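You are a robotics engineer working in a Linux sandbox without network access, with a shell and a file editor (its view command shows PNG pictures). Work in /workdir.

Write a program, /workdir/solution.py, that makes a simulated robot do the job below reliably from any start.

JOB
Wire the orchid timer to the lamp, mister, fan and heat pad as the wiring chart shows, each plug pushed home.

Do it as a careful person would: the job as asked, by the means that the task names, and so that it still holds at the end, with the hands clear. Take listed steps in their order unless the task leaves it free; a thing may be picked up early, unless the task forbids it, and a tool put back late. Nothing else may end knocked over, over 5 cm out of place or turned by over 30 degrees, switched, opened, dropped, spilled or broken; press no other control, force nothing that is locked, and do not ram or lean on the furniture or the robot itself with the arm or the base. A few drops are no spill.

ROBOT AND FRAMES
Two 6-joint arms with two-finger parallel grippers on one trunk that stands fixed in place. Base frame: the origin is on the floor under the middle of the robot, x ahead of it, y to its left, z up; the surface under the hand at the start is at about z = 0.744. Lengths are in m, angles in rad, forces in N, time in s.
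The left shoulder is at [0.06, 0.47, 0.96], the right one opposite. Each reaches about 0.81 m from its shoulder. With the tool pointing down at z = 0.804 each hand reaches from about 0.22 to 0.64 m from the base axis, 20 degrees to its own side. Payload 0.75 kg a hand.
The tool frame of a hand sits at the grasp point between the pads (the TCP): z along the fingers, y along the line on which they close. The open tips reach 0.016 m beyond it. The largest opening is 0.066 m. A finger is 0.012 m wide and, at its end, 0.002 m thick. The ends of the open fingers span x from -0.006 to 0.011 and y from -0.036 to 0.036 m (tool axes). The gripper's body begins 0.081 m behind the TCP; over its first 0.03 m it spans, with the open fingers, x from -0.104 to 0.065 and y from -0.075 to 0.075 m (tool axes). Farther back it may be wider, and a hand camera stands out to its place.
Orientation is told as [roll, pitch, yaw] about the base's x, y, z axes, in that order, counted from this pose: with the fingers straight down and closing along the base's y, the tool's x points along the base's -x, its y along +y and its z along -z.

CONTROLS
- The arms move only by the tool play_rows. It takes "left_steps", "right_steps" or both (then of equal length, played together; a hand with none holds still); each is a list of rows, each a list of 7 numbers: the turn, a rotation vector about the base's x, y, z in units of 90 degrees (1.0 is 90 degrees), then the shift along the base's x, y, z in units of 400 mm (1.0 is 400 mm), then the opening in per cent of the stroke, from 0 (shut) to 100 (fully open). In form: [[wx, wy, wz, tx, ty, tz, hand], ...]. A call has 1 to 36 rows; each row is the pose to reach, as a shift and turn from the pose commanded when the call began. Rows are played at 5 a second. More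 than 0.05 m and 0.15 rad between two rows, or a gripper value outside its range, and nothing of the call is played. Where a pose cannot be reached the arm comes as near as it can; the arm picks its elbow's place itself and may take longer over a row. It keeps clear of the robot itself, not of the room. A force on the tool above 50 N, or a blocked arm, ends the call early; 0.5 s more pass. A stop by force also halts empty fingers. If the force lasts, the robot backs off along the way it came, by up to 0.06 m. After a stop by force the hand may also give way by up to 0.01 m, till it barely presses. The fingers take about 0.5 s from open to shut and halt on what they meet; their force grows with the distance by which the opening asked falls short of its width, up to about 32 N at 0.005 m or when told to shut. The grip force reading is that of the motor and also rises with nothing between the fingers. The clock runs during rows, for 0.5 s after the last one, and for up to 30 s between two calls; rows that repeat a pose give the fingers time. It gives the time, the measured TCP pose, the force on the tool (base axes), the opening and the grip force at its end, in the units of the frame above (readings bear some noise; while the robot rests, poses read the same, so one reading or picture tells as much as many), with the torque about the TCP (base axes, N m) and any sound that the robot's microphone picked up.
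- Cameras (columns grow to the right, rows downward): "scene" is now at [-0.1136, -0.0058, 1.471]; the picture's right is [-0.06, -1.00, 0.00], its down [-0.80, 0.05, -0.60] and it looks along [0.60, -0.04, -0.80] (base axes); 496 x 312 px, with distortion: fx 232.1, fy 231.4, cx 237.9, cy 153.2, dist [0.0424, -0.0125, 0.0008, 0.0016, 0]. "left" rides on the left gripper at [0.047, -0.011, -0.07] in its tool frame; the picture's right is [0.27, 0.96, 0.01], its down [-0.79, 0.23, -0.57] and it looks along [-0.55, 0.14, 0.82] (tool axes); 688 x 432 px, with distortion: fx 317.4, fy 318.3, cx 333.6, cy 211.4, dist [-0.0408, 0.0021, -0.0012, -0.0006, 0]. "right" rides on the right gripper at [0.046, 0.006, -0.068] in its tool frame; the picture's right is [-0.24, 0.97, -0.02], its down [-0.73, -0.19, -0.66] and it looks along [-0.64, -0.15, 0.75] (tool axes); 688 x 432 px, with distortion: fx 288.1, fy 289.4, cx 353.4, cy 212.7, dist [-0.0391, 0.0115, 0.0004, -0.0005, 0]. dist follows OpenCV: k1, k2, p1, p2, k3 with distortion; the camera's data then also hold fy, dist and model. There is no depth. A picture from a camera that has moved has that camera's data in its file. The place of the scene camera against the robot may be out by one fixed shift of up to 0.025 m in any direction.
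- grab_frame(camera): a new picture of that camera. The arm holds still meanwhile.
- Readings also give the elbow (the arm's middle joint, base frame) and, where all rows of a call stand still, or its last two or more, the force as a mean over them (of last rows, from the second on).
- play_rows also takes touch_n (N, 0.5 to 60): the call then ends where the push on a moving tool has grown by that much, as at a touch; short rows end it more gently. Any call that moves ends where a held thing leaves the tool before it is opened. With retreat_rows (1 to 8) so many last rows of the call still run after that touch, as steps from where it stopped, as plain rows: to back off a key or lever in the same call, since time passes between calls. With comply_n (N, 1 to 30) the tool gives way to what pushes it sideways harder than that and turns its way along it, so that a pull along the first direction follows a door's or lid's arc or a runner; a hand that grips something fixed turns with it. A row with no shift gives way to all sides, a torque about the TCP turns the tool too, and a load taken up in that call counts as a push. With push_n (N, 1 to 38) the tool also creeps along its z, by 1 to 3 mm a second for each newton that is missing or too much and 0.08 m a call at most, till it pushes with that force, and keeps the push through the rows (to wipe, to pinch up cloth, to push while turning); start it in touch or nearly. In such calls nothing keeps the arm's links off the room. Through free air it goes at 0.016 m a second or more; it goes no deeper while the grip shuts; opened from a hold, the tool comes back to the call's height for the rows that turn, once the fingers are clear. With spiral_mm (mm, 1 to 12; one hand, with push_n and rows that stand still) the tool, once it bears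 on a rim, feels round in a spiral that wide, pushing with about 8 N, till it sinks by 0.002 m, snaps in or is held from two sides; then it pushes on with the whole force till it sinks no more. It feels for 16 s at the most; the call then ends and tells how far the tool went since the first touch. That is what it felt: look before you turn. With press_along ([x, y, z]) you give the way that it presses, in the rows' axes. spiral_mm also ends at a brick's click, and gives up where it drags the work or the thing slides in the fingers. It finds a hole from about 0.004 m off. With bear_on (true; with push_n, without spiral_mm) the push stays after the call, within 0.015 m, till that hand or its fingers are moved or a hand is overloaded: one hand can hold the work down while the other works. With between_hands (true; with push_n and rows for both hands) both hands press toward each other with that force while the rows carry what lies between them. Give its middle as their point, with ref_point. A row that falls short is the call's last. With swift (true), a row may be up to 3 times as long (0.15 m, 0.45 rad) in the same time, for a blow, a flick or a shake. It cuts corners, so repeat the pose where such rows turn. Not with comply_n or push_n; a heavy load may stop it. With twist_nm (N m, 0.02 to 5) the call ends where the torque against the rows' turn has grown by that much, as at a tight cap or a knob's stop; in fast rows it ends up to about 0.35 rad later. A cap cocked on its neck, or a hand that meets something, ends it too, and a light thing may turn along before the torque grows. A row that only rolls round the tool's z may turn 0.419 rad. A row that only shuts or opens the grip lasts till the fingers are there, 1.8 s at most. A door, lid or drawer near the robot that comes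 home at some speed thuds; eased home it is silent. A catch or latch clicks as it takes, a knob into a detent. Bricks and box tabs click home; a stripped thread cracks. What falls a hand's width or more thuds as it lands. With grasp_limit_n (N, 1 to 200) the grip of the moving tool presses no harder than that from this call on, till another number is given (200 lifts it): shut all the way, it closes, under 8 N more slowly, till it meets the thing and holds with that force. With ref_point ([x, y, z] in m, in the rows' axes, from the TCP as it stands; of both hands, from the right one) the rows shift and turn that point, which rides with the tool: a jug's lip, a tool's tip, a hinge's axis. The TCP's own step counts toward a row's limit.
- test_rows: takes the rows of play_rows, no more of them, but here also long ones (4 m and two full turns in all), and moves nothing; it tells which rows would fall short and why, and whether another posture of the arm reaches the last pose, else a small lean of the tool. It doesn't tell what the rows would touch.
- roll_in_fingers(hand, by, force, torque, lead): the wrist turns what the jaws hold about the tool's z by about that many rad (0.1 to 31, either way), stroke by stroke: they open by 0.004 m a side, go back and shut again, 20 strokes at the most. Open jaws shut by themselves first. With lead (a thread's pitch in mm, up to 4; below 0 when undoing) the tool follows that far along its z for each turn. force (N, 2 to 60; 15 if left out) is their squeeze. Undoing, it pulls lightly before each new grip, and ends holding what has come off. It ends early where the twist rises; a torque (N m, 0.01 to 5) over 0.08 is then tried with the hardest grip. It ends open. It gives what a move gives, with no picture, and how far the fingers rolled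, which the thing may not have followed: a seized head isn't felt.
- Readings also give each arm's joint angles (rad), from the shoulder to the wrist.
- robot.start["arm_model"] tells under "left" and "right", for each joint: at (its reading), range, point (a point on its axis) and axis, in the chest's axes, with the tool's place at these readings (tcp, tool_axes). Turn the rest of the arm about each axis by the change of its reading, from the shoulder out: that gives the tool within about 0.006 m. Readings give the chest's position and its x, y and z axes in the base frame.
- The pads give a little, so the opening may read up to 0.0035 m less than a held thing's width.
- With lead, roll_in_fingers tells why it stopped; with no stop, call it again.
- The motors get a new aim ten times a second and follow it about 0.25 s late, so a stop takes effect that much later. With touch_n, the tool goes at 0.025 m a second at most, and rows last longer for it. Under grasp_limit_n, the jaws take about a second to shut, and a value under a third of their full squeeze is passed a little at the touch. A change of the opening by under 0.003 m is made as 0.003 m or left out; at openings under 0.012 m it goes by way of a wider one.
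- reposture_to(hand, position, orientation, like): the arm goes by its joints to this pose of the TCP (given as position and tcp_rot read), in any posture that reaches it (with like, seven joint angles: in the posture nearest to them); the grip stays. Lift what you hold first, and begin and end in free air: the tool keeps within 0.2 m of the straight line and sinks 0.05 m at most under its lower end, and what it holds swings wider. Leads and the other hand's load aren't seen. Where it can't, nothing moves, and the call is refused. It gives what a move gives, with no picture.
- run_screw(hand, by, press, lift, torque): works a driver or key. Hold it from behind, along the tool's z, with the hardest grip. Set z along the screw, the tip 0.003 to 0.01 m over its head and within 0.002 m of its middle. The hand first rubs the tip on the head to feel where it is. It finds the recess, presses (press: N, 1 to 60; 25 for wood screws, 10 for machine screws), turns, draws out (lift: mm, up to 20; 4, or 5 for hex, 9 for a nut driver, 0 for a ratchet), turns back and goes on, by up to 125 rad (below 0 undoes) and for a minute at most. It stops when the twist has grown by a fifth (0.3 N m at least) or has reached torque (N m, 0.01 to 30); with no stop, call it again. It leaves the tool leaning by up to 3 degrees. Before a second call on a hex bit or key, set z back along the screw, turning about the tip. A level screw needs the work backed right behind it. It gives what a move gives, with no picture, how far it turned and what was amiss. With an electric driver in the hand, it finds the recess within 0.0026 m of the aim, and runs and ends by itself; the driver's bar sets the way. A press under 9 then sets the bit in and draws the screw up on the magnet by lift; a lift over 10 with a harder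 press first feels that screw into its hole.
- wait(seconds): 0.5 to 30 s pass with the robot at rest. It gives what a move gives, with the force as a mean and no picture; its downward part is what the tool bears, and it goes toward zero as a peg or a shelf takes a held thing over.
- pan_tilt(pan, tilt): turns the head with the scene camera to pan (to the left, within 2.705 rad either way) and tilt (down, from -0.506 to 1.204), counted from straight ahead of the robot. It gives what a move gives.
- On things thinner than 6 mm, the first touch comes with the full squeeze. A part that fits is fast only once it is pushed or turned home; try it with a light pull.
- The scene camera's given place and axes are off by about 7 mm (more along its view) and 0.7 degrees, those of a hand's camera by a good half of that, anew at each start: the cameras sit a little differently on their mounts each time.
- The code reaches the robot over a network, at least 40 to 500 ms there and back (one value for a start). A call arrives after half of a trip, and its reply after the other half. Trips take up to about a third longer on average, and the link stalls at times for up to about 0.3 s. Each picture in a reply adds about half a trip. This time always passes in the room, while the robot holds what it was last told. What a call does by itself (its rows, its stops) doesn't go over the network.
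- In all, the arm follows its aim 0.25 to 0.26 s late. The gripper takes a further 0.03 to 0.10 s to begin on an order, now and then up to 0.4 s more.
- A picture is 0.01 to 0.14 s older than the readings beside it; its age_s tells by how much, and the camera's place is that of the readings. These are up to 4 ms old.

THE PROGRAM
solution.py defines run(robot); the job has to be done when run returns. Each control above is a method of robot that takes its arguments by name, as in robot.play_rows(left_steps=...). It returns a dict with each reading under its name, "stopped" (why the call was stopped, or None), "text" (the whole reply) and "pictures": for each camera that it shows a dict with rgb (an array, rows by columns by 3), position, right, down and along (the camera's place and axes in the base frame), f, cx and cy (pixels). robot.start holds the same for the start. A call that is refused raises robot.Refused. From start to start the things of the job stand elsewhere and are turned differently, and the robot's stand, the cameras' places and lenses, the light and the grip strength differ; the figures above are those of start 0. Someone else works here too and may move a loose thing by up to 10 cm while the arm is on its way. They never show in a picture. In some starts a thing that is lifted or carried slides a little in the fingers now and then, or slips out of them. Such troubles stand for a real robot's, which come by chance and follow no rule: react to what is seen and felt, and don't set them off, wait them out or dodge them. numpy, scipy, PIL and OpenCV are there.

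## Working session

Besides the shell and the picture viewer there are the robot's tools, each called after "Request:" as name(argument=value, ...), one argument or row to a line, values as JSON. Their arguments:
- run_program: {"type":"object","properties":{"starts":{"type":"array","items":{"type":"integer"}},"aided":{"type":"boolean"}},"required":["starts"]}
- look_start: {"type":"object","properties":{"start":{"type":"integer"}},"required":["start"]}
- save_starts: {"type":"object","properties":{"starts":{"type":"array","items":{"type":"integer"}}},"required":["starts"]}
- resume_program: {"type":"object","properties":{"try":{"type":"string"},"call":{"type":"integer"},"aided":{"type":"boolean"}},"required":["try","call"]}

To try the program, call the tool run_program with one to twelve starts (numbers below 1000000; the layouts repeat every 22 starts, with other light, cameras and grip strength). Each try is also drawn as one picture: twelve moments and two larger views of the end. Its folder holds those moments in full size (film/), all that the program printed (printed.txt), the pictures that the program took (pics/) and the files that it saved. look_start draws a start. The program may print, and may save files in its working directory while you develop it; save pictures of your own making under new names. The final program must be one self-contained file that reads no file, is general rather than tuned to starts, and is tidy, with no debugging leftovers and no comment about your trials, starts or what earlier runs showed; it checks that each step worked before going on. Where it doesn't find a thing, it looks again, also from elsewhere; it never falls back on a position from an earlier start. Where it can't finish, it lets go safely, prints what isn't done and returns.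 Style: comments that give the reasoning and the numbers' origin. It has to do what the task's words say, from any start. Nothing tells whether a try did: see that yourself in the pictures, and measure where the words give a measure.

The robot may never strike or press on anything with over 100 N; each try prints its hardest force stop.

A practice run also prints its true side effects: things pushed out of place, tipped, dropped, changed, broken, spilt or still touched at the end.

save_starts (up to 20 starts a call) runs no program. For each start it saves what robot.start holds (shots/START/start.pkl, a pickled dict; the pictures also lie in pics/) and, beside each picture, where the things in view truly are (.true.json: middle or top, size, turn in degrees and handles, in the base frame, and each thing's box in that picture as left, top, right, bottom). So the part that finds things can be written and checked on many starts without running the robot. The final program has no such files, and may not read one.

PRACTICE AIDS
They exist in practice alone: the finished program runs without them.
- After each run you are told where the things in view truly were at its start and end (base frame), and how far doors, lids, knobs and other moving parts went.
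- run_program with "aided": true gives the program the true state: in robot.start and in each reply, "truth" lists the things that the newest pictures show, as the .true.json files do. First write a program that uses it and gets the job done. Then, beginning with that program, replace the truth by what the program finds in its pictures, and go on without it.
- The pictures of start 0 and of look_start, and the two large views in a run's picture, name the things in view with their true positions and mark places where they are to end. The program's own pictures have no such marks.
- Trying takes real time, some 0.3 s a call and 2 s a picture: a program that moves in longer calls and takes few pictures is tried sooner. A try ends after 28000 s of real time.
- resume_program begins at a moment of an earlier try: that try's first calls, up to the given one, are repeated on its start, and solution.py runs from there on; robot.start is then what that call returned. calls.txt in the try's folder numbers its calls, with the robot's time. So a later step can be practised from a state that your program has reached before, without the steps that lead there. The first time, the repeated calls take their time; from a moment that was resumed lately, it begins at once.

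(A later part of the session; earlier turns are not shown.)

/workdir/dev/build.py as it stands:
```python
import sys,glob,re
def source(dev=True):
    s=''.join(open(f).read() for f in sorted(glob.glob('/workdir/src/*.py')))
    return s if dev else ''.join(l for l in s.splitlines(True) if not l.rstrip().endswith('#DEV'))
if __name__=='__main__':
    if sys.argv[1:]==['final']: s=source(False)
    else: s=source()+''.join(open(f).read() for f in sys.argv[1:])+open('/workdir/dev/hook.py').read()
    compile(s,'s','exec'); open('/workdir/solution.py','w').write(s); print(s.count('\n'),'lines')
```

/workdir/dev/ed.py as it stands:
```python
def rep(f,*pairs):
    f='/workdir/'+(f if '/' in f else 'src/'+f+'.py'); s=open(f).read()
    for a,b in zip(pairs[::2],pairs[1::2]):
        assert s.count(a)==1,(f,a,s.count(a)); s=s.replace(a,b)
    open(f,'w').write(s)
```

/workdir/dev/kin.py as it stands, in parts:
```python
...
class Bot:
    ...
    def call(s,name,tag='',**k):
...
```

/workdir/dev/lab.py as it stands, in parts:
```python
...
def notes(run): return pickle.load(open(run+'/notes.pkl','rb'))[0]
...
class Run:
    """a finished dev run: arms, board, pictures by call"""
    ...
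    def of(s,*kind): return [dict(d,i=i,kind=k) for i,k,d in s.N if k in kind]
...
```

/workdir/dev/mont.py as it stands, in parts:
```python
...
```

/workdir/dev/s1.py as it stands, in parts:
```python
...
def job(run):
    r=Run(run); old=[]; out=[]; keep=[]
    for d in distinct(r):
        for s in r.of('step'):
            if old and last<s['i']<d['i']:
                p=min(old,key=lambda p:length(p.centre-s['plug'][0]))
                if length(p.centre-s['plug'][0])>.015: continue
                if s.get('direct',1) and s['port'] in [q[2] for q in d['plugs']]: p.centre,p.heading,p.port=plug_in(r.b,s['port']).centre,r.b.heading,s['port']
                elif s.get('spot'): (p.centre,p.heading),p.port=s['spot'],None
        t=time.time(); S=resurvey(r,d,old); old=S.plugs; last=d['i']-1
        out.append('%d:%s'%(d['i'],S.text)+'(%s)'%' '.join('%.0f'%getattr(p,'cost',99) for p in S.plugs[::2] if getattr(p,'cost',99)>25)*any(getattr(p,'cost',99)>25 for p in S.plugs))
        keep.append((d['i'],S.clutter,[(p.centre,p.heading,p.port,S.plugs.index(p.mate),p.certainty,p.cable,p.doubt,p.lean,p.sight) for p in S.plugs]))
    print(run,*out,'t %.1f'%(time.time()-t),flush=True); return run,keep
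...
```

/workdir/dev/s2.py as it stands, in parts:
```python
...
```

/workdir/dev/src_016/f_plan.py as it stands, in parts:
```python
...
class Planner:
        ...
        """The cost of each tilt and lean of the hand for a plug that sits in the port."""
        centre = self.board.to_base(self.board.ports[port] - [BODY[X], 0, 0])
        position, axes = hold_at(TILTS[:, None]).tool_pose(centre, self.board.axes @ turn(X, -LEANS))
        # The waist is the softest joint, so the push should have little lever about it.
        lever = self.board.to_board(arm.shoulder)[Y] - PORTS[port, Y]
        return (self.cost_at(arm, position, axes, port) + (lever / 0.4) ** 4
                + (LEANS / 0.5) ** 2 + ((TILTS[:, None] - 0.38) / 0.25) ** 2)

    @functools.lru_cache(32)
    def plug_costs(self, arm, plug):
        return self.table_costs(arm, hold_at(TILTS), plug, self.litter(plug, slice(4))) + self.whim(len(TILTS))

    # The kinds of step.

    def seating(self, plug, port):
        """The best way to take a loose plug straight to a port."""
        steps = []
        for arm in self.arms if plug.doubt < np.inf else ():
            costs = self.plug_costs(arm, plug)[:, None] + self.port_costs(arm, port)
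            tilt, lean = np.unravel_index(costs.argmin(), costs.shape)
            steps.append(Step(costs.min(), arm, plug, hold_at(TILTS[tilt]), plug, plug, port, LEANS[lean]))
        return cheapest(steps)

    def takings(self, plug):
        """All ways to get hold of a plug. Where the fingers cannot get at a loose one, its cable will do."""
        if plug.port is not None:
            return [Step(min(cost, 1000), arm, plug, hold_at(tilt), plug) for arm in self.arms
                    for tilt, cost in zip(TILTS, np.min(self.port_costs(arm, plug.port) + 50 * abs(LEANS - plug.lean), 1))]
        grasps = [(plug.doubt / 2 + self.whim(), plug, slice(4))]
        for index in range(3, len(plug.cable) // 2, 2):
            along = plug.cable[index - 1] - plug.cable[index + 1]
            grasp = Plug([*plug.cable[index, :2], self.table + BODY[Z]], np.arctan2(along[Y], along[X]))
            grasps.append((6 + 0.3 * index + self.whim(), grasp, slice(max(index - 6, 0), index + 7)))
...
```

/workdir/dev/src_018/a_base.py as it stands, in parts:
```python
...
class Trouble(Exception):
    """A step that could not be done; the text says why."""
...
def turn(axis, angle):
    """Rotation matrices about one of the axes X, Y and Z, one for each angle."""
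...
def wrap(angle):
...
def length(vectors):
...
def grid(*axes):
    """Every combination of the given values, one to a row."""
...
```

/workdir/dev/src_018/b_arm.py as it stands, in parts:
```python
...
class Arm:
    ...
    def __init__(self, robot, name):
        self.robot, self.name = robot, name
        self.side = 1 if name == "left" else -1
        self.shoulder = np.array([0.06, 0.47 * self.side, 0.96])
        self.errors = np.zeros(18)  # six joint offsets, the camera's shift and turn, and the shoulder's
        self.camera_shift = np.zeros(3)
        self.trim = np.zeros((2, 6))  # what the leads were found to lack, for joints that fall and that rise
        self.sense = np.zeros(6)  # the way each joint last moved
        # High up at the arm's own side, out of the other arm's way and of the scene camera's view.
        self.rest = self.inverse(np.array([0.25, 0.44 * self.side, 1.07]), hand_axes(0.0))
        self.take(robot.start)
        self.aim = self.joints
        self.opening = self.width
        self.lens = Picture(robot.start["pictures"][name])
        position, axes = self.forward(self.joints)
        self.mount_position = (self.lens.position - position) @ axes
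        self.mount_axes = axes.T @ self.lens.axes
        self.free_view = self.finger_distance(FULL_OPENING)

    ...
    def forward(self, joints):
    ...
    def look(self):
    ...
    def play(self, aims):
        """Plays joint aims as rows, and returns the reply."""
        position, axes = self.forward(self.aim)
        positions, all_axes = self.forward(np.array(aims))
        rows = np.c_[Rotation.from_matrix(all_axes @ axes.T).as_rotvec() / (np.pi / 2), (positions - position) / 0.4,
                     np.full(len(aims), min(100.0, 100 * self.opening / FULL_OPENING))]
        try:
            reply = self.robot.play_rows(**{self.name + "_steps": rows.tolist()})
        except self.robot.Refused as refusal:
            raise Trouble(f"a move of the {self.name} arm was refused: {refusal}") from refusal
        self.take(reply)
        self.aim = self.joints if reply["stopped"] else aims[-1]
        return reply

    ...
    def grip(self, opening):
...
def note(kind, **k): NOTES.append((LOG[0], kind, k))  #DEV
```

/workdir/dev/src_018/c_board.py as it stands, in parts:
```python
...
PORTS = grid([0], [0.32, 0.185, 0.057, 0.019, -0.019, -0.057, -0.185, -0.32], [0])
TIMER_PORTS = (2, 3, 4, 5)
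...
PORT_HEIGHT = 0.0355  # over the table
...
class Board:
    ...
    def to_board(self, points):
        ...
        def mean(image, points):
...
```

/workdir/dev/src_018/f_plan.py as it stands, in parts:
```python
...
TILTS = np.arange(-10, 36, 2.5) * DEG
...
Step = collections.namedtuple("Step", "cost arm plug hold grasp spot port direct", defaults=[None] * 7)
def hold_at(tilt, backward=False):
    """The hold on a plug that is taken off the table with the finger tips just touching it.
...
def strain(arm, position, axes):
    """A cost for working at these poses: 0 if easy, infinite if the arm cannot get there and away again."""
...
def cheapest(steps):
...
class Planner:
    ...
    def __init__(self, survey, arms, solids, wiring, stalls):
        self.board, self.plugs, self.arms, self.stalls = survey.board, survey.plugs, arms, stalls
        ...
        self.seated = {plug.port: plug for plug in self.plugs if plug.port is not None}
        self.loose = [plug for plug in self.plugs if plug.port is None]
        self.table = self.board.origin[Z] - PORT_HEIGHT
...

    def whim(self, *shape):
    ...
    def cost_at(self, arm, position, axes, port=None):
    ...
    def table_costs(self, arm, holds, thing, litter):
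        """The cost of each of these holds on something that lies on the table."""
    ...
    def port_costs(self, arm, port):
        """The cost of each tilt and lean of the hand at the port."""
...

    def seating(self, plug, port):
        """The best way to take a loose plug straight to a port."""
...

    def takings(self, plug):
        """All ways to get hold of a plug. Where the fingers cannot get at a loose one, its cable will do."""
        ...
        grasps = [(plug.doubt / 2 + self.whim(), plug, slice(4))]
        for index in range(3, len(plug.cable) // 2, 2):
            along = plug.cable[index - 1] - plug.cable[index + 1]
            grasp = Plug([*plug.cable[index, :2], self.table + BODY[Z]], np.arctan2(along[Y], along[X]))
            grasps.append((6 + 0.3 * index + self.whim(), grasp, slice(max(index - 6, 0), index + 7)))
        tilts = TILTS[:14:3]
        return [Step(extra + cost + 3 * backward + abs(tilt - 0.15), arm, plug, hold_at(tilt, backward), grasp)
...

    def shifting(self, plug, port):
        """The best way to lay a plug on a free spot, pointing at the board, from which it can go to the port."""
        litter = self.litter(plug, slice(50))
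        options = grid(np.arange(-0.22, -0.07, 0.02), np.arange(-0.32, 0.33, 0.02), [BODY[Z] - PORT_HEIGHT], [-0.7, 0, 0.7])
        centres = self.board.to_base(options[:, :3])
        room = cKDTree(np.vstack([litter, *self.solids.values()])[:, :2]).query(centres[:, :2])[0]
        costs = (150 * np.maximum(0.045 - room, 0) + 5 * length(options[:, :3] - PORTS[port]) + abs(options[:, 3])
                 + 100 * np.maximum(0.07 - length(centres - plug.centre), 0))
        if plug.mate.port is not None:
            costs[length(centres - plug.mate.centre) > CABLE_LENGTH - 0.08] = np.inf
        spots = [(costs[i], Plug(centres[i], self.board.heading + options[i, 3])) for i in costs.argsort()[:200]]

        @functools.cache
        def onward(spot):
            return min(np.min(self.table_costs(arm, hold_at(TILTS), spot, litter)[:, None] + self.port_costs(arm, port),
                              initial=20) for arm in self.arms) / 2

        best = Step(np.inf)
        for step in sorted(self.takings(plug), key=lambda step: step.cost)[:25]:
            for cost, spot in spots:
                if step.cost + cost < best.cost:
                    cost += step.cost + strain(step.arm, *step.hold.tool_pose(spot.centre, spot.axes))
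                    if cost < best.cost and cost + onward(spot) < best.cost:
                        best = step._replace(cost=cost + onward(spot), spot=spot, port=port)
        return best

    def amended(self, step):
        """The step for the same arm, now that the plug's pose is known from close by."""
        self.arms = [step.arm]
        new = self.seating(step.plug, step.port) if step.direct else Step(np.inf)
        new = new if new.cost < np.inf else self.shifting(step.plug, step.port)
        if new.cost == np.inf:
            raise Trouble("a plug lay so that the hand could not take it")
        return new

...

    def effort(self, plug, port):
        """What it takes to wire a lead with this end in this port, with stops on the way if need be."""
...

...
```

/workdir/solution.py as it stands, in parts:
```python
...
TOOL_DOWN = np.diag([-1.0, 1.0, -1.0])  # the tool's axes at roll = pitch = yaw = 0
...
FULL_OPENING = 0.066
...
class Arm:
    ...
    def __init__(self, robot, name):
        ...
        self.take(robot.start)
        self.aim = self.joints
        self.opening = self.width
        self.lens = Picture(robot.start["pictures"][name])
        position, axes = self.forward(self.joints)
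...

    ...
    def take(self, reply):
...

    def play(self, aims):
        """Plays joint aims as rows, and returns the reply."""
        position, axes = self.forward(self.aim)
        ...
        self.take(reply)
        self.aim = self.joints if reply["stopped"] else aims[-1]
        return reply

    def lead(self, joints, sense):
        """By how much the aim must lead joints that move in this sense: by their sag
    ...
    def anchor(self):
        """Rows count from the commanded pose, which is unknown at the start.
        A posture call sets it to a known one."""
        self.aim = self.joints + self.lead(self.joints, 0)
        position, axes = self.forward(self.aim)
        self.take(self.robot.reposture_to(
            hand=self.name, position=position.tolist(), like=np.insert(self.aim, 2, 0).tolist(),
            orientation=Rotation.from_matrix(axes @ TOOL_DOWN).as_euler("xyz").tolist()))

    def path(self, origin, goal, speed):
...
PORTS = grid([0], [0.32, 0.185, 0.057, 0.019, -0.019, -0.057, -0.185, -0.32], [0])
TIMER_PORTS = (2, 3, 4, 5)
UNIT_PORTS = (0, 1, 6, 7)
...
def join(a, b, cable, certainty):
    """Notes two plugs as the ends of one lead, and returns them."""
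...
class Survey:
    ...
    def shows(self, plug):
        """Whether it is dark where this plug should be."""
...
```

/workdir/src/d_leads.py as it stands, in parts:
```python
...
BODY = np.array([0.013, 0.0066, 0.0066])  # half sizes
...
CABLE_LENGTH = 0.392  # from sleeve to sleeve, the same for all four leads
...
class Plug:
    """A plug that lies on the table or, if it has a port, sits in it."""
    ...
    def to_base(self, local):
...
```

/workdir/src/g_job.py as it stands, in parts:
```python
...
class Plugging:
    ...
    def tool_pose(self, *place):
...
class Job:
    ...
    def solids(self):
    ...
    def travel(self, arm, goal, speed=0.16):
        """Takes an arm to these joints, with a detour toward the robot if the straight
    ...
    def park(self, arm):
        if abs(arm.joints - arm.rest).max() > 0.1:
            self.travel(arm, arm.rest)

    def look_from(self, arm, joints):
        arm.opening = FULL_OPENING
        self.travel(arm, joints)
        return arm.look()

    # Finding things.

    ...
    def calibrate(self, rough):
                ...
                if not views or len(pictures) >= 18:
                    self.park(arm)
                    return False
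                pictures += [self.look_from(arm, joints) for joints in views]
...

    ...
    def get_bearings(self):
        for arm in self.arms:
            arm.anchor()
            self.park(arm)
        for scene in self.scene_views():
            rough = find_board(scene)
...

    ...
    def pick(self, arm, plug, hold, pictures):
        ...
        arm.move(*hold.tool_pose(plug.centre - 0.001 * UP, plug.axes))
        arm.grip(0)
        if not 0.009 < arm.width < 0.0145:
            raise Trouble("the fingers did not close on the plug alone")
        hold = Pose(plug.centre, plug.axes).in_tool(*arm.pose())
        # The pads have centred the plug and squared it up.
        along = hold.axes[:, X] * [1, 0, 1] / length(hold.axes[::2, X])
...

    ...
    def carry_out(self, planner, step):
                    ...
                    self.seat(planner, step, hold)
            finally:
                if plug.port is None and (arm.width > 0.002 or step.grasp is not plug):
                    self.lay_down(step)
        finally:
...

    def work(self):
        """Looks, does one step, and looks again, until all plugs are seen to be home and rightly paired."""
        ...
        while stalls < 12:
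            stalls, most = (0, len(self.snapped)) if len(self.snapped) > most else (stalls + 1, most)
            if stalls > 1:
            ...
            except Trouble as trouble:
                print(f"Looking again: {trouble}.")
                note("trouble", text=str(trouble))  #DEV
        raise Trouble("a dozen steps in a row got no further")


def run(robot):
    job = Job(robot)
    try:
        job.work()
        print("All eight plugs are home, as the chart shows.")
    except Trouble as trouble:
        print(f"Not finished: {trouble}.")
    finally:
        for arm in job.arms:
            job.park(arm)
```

View /workdir/view/a.png

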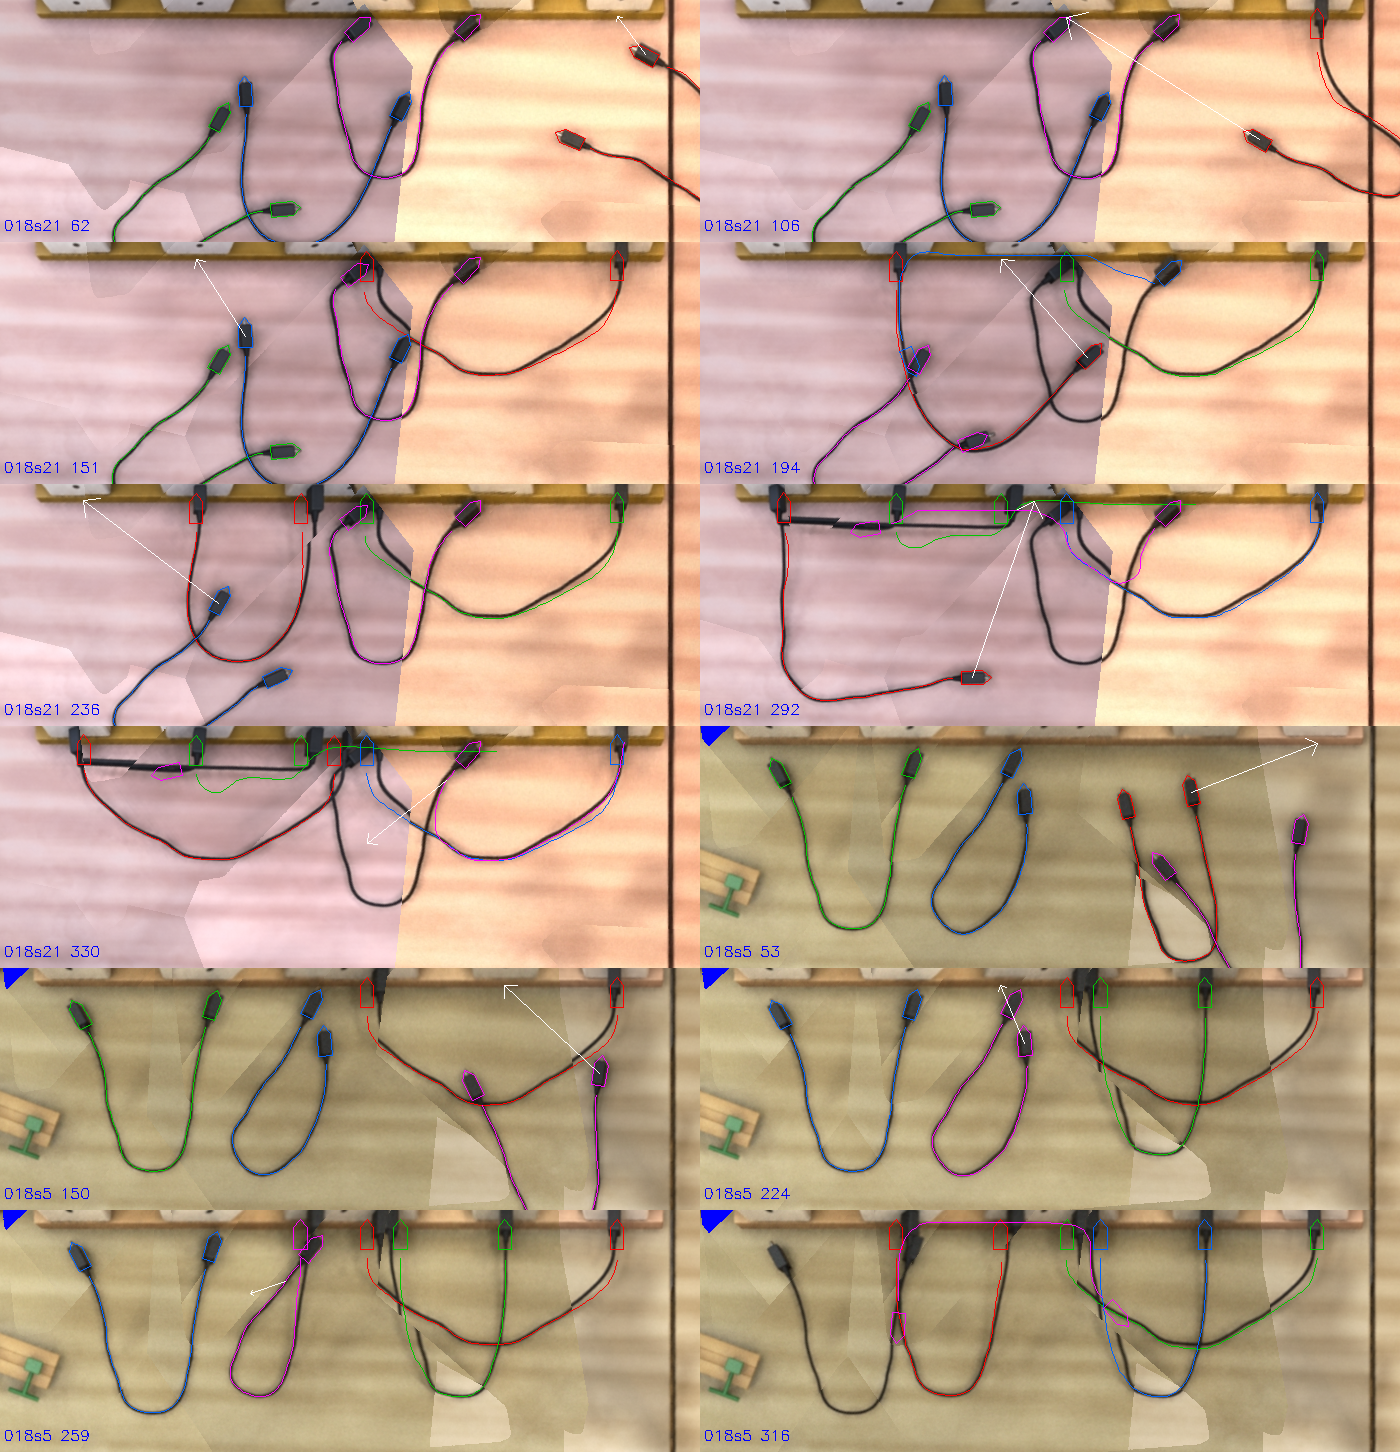

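```bash
cd /workdir && sed -i "s/elif s.get('spot'): /elif s.get('spot') and 'direct' in s and np.ndim(s['spot'][1])==0: /" dev/s1.py && (python3 dev/s1.py > /tmp/s1.txt 2>&1 &) ; sleep 5; cat > /tmp/e.py <<'E'
exec(open('dev/ed.py').read())
s=open('src/f_plan.py').read()
rep('f_plan',
s[s.index('    def seating(self'):s.index('    def takings(self')],
'''    @functools.lru_cache(32)
    def picking_costs(self, arm, plug, alone):
        """The cost of each tilt of the hand at a loose plug, or what it would be with the other leads gone."""
        return self.table_costs(arm, hold_at(TILTS), plug, np.zeros((0, 3)) if alone else self.litter(plug, slice(4)))

    def seating(self, plug, port, alone=False):
        """The best way to take a loose plug straight to a port."""
        steps = []
        for arm in self.arms if plug.doubt < np.inf else ():
            at_port = self.port_costs(arm, port).min(1)
            # The hold may come out a little different, so the next tilts should do as well.
            costs = (self.picking_costs(arm, plug, alone) + self.whim(len(TILTS))
                     + at_port + 3 * np.isinf(ndimage.maximum_filter(at_port, 3)))
            steps.append(Step(costs.min(), arm, plug, hold_at(TILTS[costs.argmin()]), plug, plug, port, True))
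        return cheapest(steps)

''',
'''            grasps.append((6 + 0.3 * index + self.whim(), grasp, slice(max(index - 6, 0), index + 7)))
''','''            aloft = max(plug.cable[index, Z] - grasp.centre[Z], 0)
            grasps.append((6 + 0.3 * index + 300 * aloft + self.whim(), grasp, slice(max(index - 6, 0), index + 7)))
''',
'''        for index in range(3, len(plug.cable) // 2, 2):''','''        for index in range(3, len(plug.cable) // 2 - 1, 2):''',
s[s.index('    def shifting(self'):s.index('    def amended(self')],
'''    def shifting(self, plug, port):
        """The best way to lay a plug on a free spot, pointing at the board, from which it can go to the port."""
        litter = self.litter(plug, slice(50))
        options = grid(np.arange(-0.22, -0.07, 0.02), np.arange(-0.32, 0.33, 0.02), [BODY[Z] - PORT_HEIGHT], np.linspace(-0.8, 0.8, 5))
        centres, headings = self.board.to_base(options[:, :3]), self.board.heading + options[:, 3]
        axes, way = turn(Z, headings), length(centres - plug.centre)
        room = cKDTree(np.vstack([litter, *self.solids.values()])[:, :2]).query(centres[:, :2])[0]
        costs = (150 * np.maximum(0.045 - room, 0) + 5 * length(options[:, :3] - PORTS[port]) + abs(options[:, 3])
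                 + 100 * np.maximum(0.06 - way, 0) + 10 * way
                 + sum(self.harm(centres, other, other != self.partner[port]) for other in self.free - {port}) / 5)

        @functools.cache
        def onward(index):
            spot = Plug(centres[index], headings[index])
            return min(np.min(self.table_costs(arm, hold_at(TILTS), spot, litter)[:, None] + self.port_costs(arm, port),
                              initial=20) for arm in self.arms) / 2

        best = Step(np.inf)
        for step in sorted(self.takings(plug), key=lambda step: step.cost)[:25]:
            reach = length(step.grasp.centre - plug.centre)
            places = centres - reach * axes[..., X]
            # Drawn by its cable, a plug trails behind the hand and points back to where it lay.
            trail = (plug.centre - places) / length(plug.centre - places)[:, None]
            totals = step.cost + costs + strain(step.arm, *step.hold.tool_pose(places, axes)) + 100 * reach * length(trail - axes[..., X])
            if plug.mate.port is not None:
                totals[length(places - plug.mate.centre) > CABLE_LENGTH - 0.08 - reach] = np.inf
            for index in totals.argsort()[:100]:
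                if totals[index] < best.cost:
                    cost = totals[index] + onward(index) + self.cost_at(step.arm, *step.hold.tool_pose(places[index], axes[index]))
                    best = cheapest([best, step._replace(cost=cost, spot=Plug(places[index], headings[index]), port=port)])
        return best

''',
'''        self.arms = [step.arm]
''','''        self.arms = [step.arm]
        self.picking_costs.cache_clear()
''',
'''        self.loose = [plug''','''        self.free = frozenset(self.partner) - set(self.seated)
        self.loose = [plug''',
s[s.index('    def effort(self'):],
'''    def harm(self, centres, port, last):
        """What it costs if plugs still lie at these places when the port is filled. Right under it they could
        hardly be seen or taken. If it is the last of its line, the lead settles on about half an ellipse; a plug
        under that is hard to take, and one within it would lift the loop when it is taken out."""
        places, sides = self.board.to_board(centres)[..., :2], PORTS[[port, self.partner[port]], Y]
        half_axes = np.array([np.sqrt((0.94 * CABLE_LENGTH) ** 2 - min(np.ptp(sides), 0.35) ** 2), np.ptp(sides)]) / 2
        near, within = (length((places - [-0.035, sides.mean()]) / (half_axes + margin)) < 1 for margin in (0.025, -0.025))
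        return 12 * (length((places - PORTS[port, :2]) / [0.115, 0.042]) < 1) + last * (6 * near - 3 * within)

    def effort(self, plug, port, alone=True):
        """What it takes to get a plug to a port, with a stop on the way if need be."""
        # With its ends the wrong way round, the cable would be left with a loop in it.
        along = np.diff(plug.cable, axis=0)
        winding = (wrap(np.diff(np.arctan2(along[:, Y], along[:, X]))).sum()
                   + wrap(plug.heading - self.board.heading) - wrap(plug.mate.heading - self.board.heading))
        return (min(self.seating(plug, port, alone).cost, 14) + 15 * length(self.board.to_board(plug.centre) - PORTS[port])
                + 6 * ((winding > 0) != (port < self.partner[port])))

    def plans(self):
        """For each (plug, port) that could be done next, the best order of the rest of the job; the best plan first."""
        pairs = list(itertools.product(self.loose, self.free))
        effort = {pair: self.effort(*pair) for pair in pairs}
        # A plug that has to be drawn into the open anyway should be drawn early, while few cables are about.
        stuck = {plug: all(self.picking_costs(arm, plug, True).min() == np.inf for arm in self.arms) for plug in self.loose}
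        harm = {(plug, port, last): self.harm(plug.centre, port, last) + 2 * stuck[plug] for plug, port in pairs for last in (False, True)}
        # Two leads may be begun at a time, unless they could be mixed up.
        most_begun = 2 if all(plug.certainty > 15 for plug in self.loose) else 1

        @functools.cache
        def options(loose, free, owed):
            """Owed are the second ends of the leads that are begun."""
            fresh = [(plug, port) for plug, port in pairs
                     if len(owed) < most_begun and {plug, plug.mate} <= loose and {port, self.partner[port]} <= free]
            found = []
            for plug, port in [*owed, *fresh]:
                last = (plug, port) in owed
                then_owed = owed - {(plug, port)} if last else owed | {(plug.mate, self.partner[port])}
                cost, rest = next(iter(options(loose - {plug}, free - {port}, then_owed)), (0, []))
                cost += effort[plug, port] + sum(harm[other, port, last] for other in loose - {plug}) + 4 * (len(then_owed) > 1)
                found.append((cost, [(plug, port)] + rest))
            return sorted(found, key=lambda option: option[0])

        def rank(option):
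            cost, ((plug, port), *_) = option
            return cost - effort[plug, port] + self.effort(plug, port, False) + min(plug.doubt, 5) + 2 * self.whim()

        owed = frozenset((plug, port) for plug, port in pairs if plug.mate.port == self.partner[port])
        self.ranked = sorted((round(rank(o), 1) for o in options(frozenset(self.loose), self.free, owed)))  #DEV
        return [plan for _, plan in sorted(options(frozenset(self.loose), self.free, owed), key=rank)]

    def steps(self, faulty):
        """Steps that would help, the most wanted first. Some may be impossible."""
        # Of faulty plugs, those of the units come out first; at the timer there is less room.
        for plug in sorted(faulty, key=lambda plug: plug.port in TIMER_PORTS):
            yield self.shifting(plug, plug.port)
        for (plug, port), *rest in self.plans():
            for other, its_port in rest:
                if self.harm(other.centre, port, False) and self.stalls < 4:
                    yield self.shifting(other, its_port)
            # Where leads overlap so that a second end is in doubt, moving it shows whose it is.
            sure = plug.mate.port is None or len(self.loose) == 1 or plug.certainty > 9 - 4 * self.stalls
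            if sure and (self.stalls < 3 or np.random.random() < 0.7):
                yield self.seating(plug, port)
            yield self.shifting(plug, port)

    def next_step(self, faulty):
        for step in self.steps(faulty):
            if step.cost < np.inf:
                return step
        raise Trouble("no plug that is still to go in was found within reach")
''')
rep('b_arm','''        self.sense = np.zeros(6)  # the way each joint last moved
''','''        self.sense = np.zeros(6)  # the way each joint last moved
        self.limits = {}  # further stops for its moves
''','''rows.tolist()})''','''rows.tolist()}, **self.limits)''')
rep('g_job','''        arm.grip(0)
        note("pinch", arm=arm.name, width=arm.width, call=arm.look().call)  #DEV
''','''        arm.grip(0)
        note("pinch", arm=arm.name, width=arm.width, call=arm.look().call)  #DEV
        # Should the cable be caught somewhere, the pull ends a little above what friction feigns.
        arm.limits = {"touch_n": 22}
''','''        finally:
            if arm.opening == 0:''','''        finally:
            arm.limits = {}
            if arm.opening == 0:''',
'''(stalls + 1, most)''','''(stalls + 0.5, most)''',
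'''                print(f"Looking again''','''                stalls += 0.5
                print(f"Looking again''')
E
python3 /tmp/e.py; sleep 280; grep -v '^01[28]' /tmp/s1.txt
```

```text
016s14 41:63,63,61,61 79:46,48,49,30 111:30,44,48,46 144:30,43,48,46 176:30,30,48,46 211:30,30,47,46 245:30,30,30,30 279:30,30,30,58 310:30,30,30,30 t 3.1
multiprocessing.pool.RemoteTraceback: 
"""
Traceback (most recent call last):
  File "/workdir/dev/s1.py", line 13, in job
    t=time.time(); S=resurvey(r,d,old); old=S.plugs; last=d['i']-1
                     ~~~~~~~~^^^^^^^^^
  File "<string>", line 123, in resurvey
  File "/workdir/src/d_leads.py", line 304, in pair_up
    and length(plug.centre - old.centre) < 0.01 and abs(wrap(plug.heading - old.heading)) < 25 * DEG}
        ^^^^^^^^^^^^^^^^^^^^^^^^^^^^^^^^^^^^^^^
ValueError: The truth value of an array with more than one element is ambiguous. Use a.any() or a.all()
"""

The above exception was the direct cause of the following exception:

Traceback (most recent call last):
  File "/workdir/dev/s1.py", line 17, in <module>
    O=dict(pmap(job,sys.argv[1:] or RUNS))
           ~~~~^^^^^^^^^^^^^^^^^^^^^^^^^^
  File "<string>", line 157, in pmap
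ValueError: The truth value of an array with more than one element is ambiguous. Use a.any() or a.all()
```

```bash
cd /workdir && sed -n 11,12p dev/s1.py; python3 - <<'E'
exec(open('dev/lab.py').read())
print([(d.get('direct'),d.get('spot')) for i,k,d in notes('runs/016_start3') if k=='step'][:3])
E
```

```text
                if s.get('direct',1) and s['port'] in [q[2] for q in d['plugs']]: p.centre,p.heading,p.port=plug_in(r.b,s['port']).centre,r.b.heading,s['port']
                elif s.get('spot') and 'direct' in s and np.ndim(s['spot'][1])==0: (p.centre,p.heading),p.port=s['spot'],None
[(None, (array([ 0.5354, -0.2122,  0.745 ]), np.float64(-0.3839724354387535))), (None, (array([ 0.3893, -0.005 ,  0.745 ]), np.float64(0.2382082722632527))), (None, (array([0.4582, 0.1352, 0.745 ]), np.float64(0.2382082722632527)))]
```

```bash
cd /workdir && sed -i "s/if s.get('direct',1) and/if s.get('direct',s['port'] is not None) and/; s/ and 'direct' in s and np.ndim(s\['spot'\]\[1\])==0//" dev/s1.py && python3 dev/s1.py 2>&1 | grep -v '^01[28]' | tail -8 | cut -c1-600; python3 dev/s2.py 012s10:41 018s6:55 018s21:194,330 018s5:259,316
```

```text
016s21 41:63,66,61,60 76:59,47,51,44 112:30,46,51,41 147:30,64,41,59 187:30,30,46,40 225:30,30,47,42 265:30,30,30,35 287:30,30,30,59 339:30,30,30,44 360:30,30,30,58 t 4.5
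016s3 39:62,62,63,57 76:44,47,47,43 99:61,47,48,42 125:64,47,48,42 161:30,48,48,44 197:30,59,48,43 235:30,30,48,43 271:30,30,44,43 291:30,30,58,43 396:30,30,59,43 432:30,30,30,43 467:30,30,30,59 501:30,30,30,30 t 3.8
016s14 41:63,63,61,61 79:46,48,49,30 111:30,44,48,46 144:30,43,48,46 176:30,30,48,46 211:30,30,47,46 245:30,30,30,30 279:30,30,30,58 310:30,30,30,30 t 2.5
016s9 39:63,61,63,61 64:45,48,48,61 102:64,46,48,48 138:30,48,46,48 174:30,55,48,46 194:30,58,46,48 239:30,30,46,48 373:30,30,54,30 560:30,30,61,48 657:30,30,63,46 734:30,30,47,48 t 3.6
```

View /workdir/view/a.png

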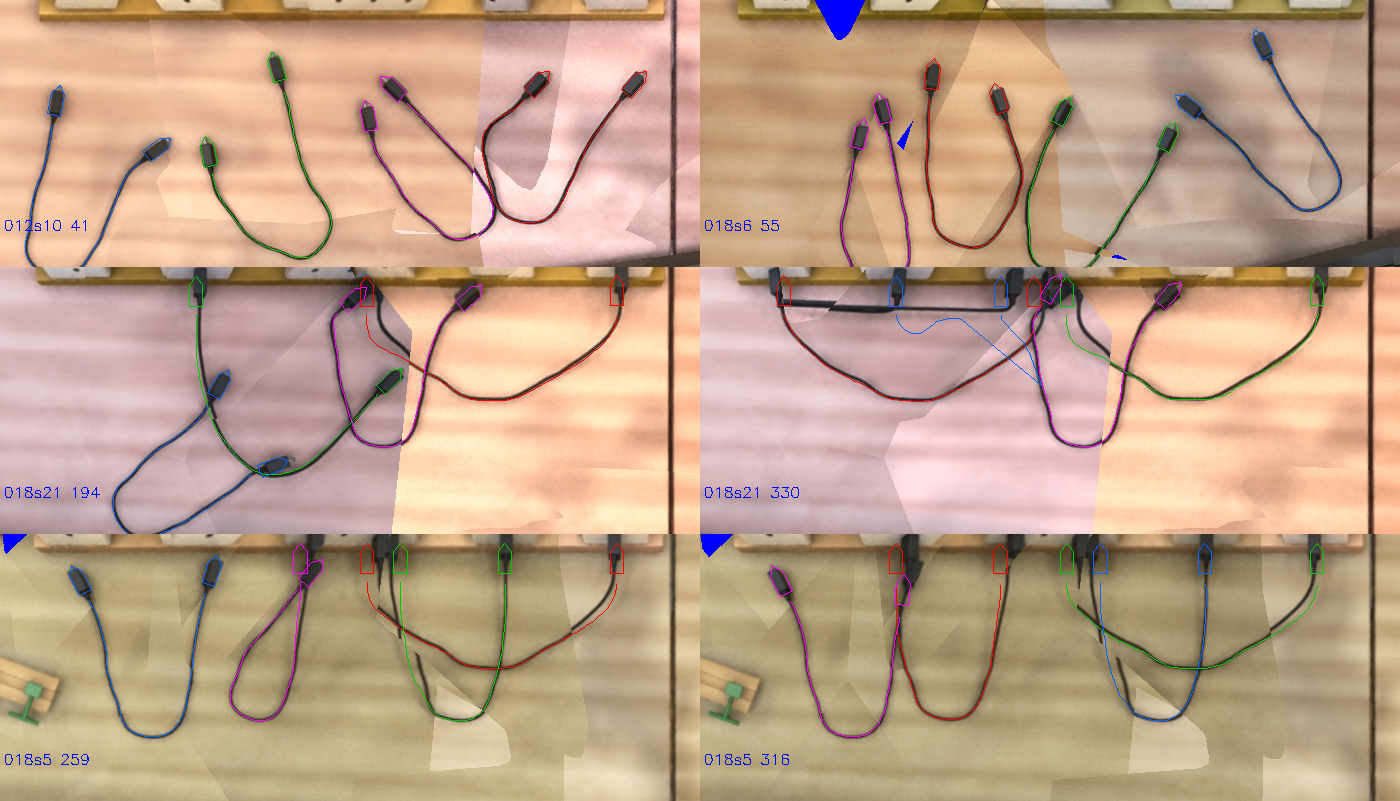

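```bash
cd /workdir && sed -i "s/'!'\*(P.seating/'!'*int(P.seating/" dev/p3.py && python3 dev/p3.py 2>&1 | tail -30 | cut -c1-500
```

```text
012s10 (-6,8)2 (-16,16)1 (-10,35)0 (-15,23)3 (-8,-5)6 (-12,-2)5 (-8,-33)7 (-8,-22)4 29 t0.4
   
012s0 (-3,-5)5 (-3,-18)6 (-7,-27)7 (-20,-17)4 (-9,4)2 (-4,16)1 (-10,27)3 (-9,34)0 32 t0.5
    346:(-8,27)by(-9,23)>(-20,15)/46 c11 t0
016s21 (-1,-13)6! (-11,-5)2 (-1,0)5! (-12,15)0 (-9,12)1 (-23,8)3 (-4,-35)7 (-14,-26)4 66 t0.9
    41:(-1,-13)by(-4,-10)>(-12,-13)/0 c11 t1 112:(-1,-13)by(-4,-10)>(-12,-13)/0 c9 t0 147:(-1,-13)by(-4,-11)>(-11,-13)/0 c9 t0 187:(-1,-13)by(-4,-11)>(-11,-13)/0 c9 t0 225:(-1,-14)by(-4,-11)>(-11,-13)/0 c9 t0 265:(-1,-14)by(-4,-11)>(-11,-13)/0 c9 t0 287:(-3,-2)by(-6,0)>(-15,-1)/0 c9 t0 339:(-3,-2)by(-6,-1)>(-15,-1)/0 c9 t0
016s3 (-8,5)2 (-10,13)1 (-1,29)3! (-7,41)0 (-14,-9)6 (-12,-6)5 (-5,-27)4! (-8,-37)7 58 t0.9
    235:(-1,29)by(-4,25)>(-11,20)/46 c11 t0 271:(-1,29)by(-4,26)>(-11,20)/46 c11 t0
016s14 (-5,-8)5 (-6,-21)4 (-2,-14)6 (-7,-23)7 (-14,18)3 (-10,5)1 (-9,9)2 (-8,29)0 38 t1.2
   
016s9 (-6,-5)5 (-5,-13)6 (-9,6)1 (-11,-2)2 (-7,-26)7! (-12,-26)4 (-3,31)3 (-8,29)0! 57 t1.2
   
018s9 (-6,-5)5 (-5,-13)6 (-9,6)1 (-12,-2)2 (-7,-26)7! (-12,-26)4 (-3,31)3 (-8,29)0! 56 t1.0
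    219:(-7,-26)>(-8,-31)/0 c2 t0 300:(-7,-26)>(-8,-31)/0 c2 t0
018s21 (-1,-14)6! (-10,-6)2 (-1,0)5! (-12,15)0 (-9,12)1 (-23,8)3 (-4,-35)7 (-14,-26)4 67 t1.5
    62:(-1,-14)by(-5,-10)>(-13,-13)/0 c11 t1 151:(-1,-13)by(-5,-10)>(-13,-13)/0 c10 t0 194:(-1,-14)by(-4,-11)>(-11,-13)/0 c9 t1 236:(-1,-14)by(-4,-11)>(-12,-13)/0 c9 t0 292:(-1,-14)by(-4,-11)>(-11,-13)/0 c9 t0 330:(-1,-14)by(-4,-11)>(-11,-13)/0 c9 t0 353:(-3,-1)by(-10,-3)>(-21,-1)/0 c13 t0 378:(0,-9)by(-3,-14)>(-13,-14)/23 c10 t0 409:(0,-9)by(-3,-16)>(-23,-7)/0 c13 t0 565:(0,-9)by(-3,-16)>(-14,-11)/0 c14 t0 657:(-1,14)by(-6,19)>(-24,3)/23 c22 t0 691:(-5,13)by(-17,15)>(-18,0)/46 c34 t0
018s15 (-5,-10)6 (-15,0)5 (-6,18)1 (-5,10)2 (-14,13)3 (-7,26)0 (-12,-26)4 (-14,-30)7 29 t0.5
   
018s5 (-2,4)1 (-7,3)2 (-2,16)3! (-3,32)0 (-6,-16)7 (-10,-29)6 (-14,-13)5 (-7,-9)4 68 t1.4
    53:(-2,16)by(-7,18)>(-12,12)/23 c12 t1 88:(-7,-9)>(-18,-5)/0 c3 t0 150:(-2,16)by(-8,18)>(-12,11)/23 c11 t0 224:(-2,16)by(-7,18)>(-12,12)/23 c12 t0 259:(-2,16)by(-7,18)>(-19,-1)/46 c12 t0 281:(-2,16)by(-9,18)>(-12,26)/-46 c12 t0 365:(-3,16)by(-12,19)>(-16,31)/-46 c15 t0 387:(-13,16)by(-8,15)>(-24,22)/-23 c13 t0 422:(-15,16)>(-10,12)/0 c10 t0
018s6 (-7,14)1 (-10,6)2 (-11,20)3! (-14,22)0 (-10,-16)4 (-3,-25)7 (-11,-1)5 (-14,-14)6 53 t0.3
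    92:(-10,19)>(-18,20)/46 c4 t1
018s8 (-16,12)1 (-8,6)2 (-20,18)3 (-5,27)0 (-13,1)5 (-9,-10)6 (-15,-27)7 (-15,-20)4 30 t1.2
    318:(-8,6)by(-11,6)>(-17,6)/0 c9 t0
```

```bash
cd /workdir && python3 - <<'E'
exec(open('dev/lab.py').read())
r=Run('018s21')
print([i for i,(n,k,x) in enumerate(r.L) if not isinstance(x,str) and x.get('stopped')])
for a in r.arms:
    print(a.name,*['%d:%s'%(m[7],((a.forward(m[5])[0]-a.forward(m[2])[0])*1e3).round().astype(int)) for m in r.M if m[0]==a.name and abs(m[2]-a.rest).max()<1e-6][::2])
print([(d['i'],round(d['width']*1e3,1)) for d in r.of('pinch')],[(d['i'],round(d['width']*1e3,1)) for d in Run('018s5').of('pinch')])
E
```

```text
[452, 453, 483, 517, 547, 604]
left 2:[0 0 0] 63:[-1 -1  1] 183:[0 1 0] 285:[ 0  6 -1] 354:[-1  4 -1] 405:[0 2 1] 463:[ 1 -5  8] 495:[-2 -8  3] 526:[ 0 -5  0] 563:[  3 -10   2] 614:[-3 -3  2] 647:[ 0 -3  2] 679:[ 2 -5  3]
right 4:[1 0 0] 92:[-1  1  0] 188:[2 2 0] 290:[ 1 -1  0] 369:[1 0 1] 410:[0 1 0] 470:[2 1 1] 506:[ 1  0 -2] 554:[-2  8 19] 593:[-2 10 20] 625:[-3 10 16] 658:[-2 10 16]
[(337, 2.1), (359, 2.5), (451, 0.0), (481, 0.2), (515, 0.0), (545, 4.6), (573, 0.0), (602, 0.0), (634, 0.0), (667, 0.0)] [(265, 2.7), (371, 3.1), (403, 3.1), (428, 2.4), (453, 2.0), (479, 2.7)]
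```

```bash
cd /workdir && cat > /tmp/e.py <<'E'
exec(open('dev/ed.py').read())
rep('b_arm','''        self.aim = self.joints
        self.opening''','''        self.aim = self.joints
        self.adrift = True  # whether the robot's commanded pose may differ from that aim
        self.opening''',
'''        self.aim = self.joints if reply["stopped"] else aims[-1]
''','''        self.aim = self.joints if reply["stopped"] else aims[-1]
        self.adrift |= bool(reply["stopped"])
''',
'''        """Rows count from the commanded pose, which is unknown at the start.
        A posture call sets it to a known one."""
        self.aim = self.joints + self.lead(self.joints, 0)
''','''        """Rows count from the commanded pose, which is known only to a centimetre or two
        at the start and after a stop. A posture call, here at the rest, sets it exactly."""
        self.aim, self.adrift = self.rest + self.lead(self.rest, 0), False
''',
'''        self.take(self.robot.reposture_to(
            hand=self.name, position=position.tolist(), like=np.insert(self.aim, 2, 0).tolist(),
            orientation=Rotation.from_matrix(axes @ TOOL_DOWN).as_euler("xyz").tolist()))
''','''        self.call(self.robot.reposture_to, hand=self.name, position=position.tolist(), like=np.insert(self.aim, 2, 0).tolist(),
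                  orientation=Rotation.from_matrix(axes @ TOOL_DOWN).as_euler("xyz").tolist())
''',
'''        try:
            reply = self.robot.play_rows(**{self.name + "_steps": rows.tolist()}, **self.limits)
        except self.robot.Refused as refusal:
            raise Trouble(f"a move of the {self.name} arm was refused: {refusal}") from refusal
        self.take(reply)
''','''        reply = self.call(self.robot.play_rows, **{self.name + "_steps": rows.tolist()}, **self.limits)
''',
'''    def play(self, aims):
        """Plays joint''','''    def call(self, control, **arguments):
        try:
            reply = control(**arguments)
        except self.robot.Refused as refusal:
            raise Trouble(f"a move of the {self.name} arm was refused: {refusal}") from refusal
        self.take(reply)
        return reply

    def play(self, aims):
        """Plays joint''')
s=open('src/g_job.py').read()
rep('g_job','''            self.travel(arm, arm.rest)

''','''            self.travel(arm, arm.rest)
        if arm.adrift:
            arm.anchor()

''','''            arm.anchor()
            self.park(arm)
''','''            self.park(arm)
''','''        arm.opening = FULL_OPENING
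        self.travel(arm, joints)
''','''        arm.opening = FULL_OPENING
        if arm.adrift:
            self.park(arm)
        self.travel(arm, joints)
''',
'''        # Should the cable be caught''','''        if not 0.001 < arm.width < 0.009:
            raise Trouble("the fingers did not close on the cable alone")
        # Should the cable be caught''',
'''if plug.port is None and (arm.width > 0.002 or step.grasp is not plug):''','''if plug.port is None and arm.width > 0.001:''',
s[s.index('def run(robot):'):],
'''def run(robot):
    job = Job(robot)
    try:
        job.work()
        print("All eight plugs are home, as the chart shows.")
    except Trouble as trouble:
        undone = [name for port, name in enumerate(PORT_NAMES) if port not in job.snapped]
        print(f"Not finished: {trouble}. Still without a plug that is home: {', '.join(undone) or 'no port, but the pairing is in doubt'}.")
    finally:
        job.withdraw()
''','''        raise Trouble("a dozen steps in a row got no further")
''','''        raise Trouble("over a dozen steps in a row got no further")

    def withdraw(self):
        """Takes both hands clear, with a second try for an arm that is stopped on its way."""
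        for arm in 2 * self.arms:
            try:
                self.park(arm)
            except Trouble as trouble:
                print(f"Not yet clear: {trouble}.")
''')
rep('c_board','''TIMER_PORTS = (2''','''PORT_NAMES = ("lamp", "mister", "timer 1", "timer 2", "timer 3", "timer 4", "fan", "heat pad")
TIMER_PORTS = (2''')
E
python3 /tmp/e.py && python3 dev/build.py && wc -l solution.py
```

```text
1760 lines
1760 solution.py
```

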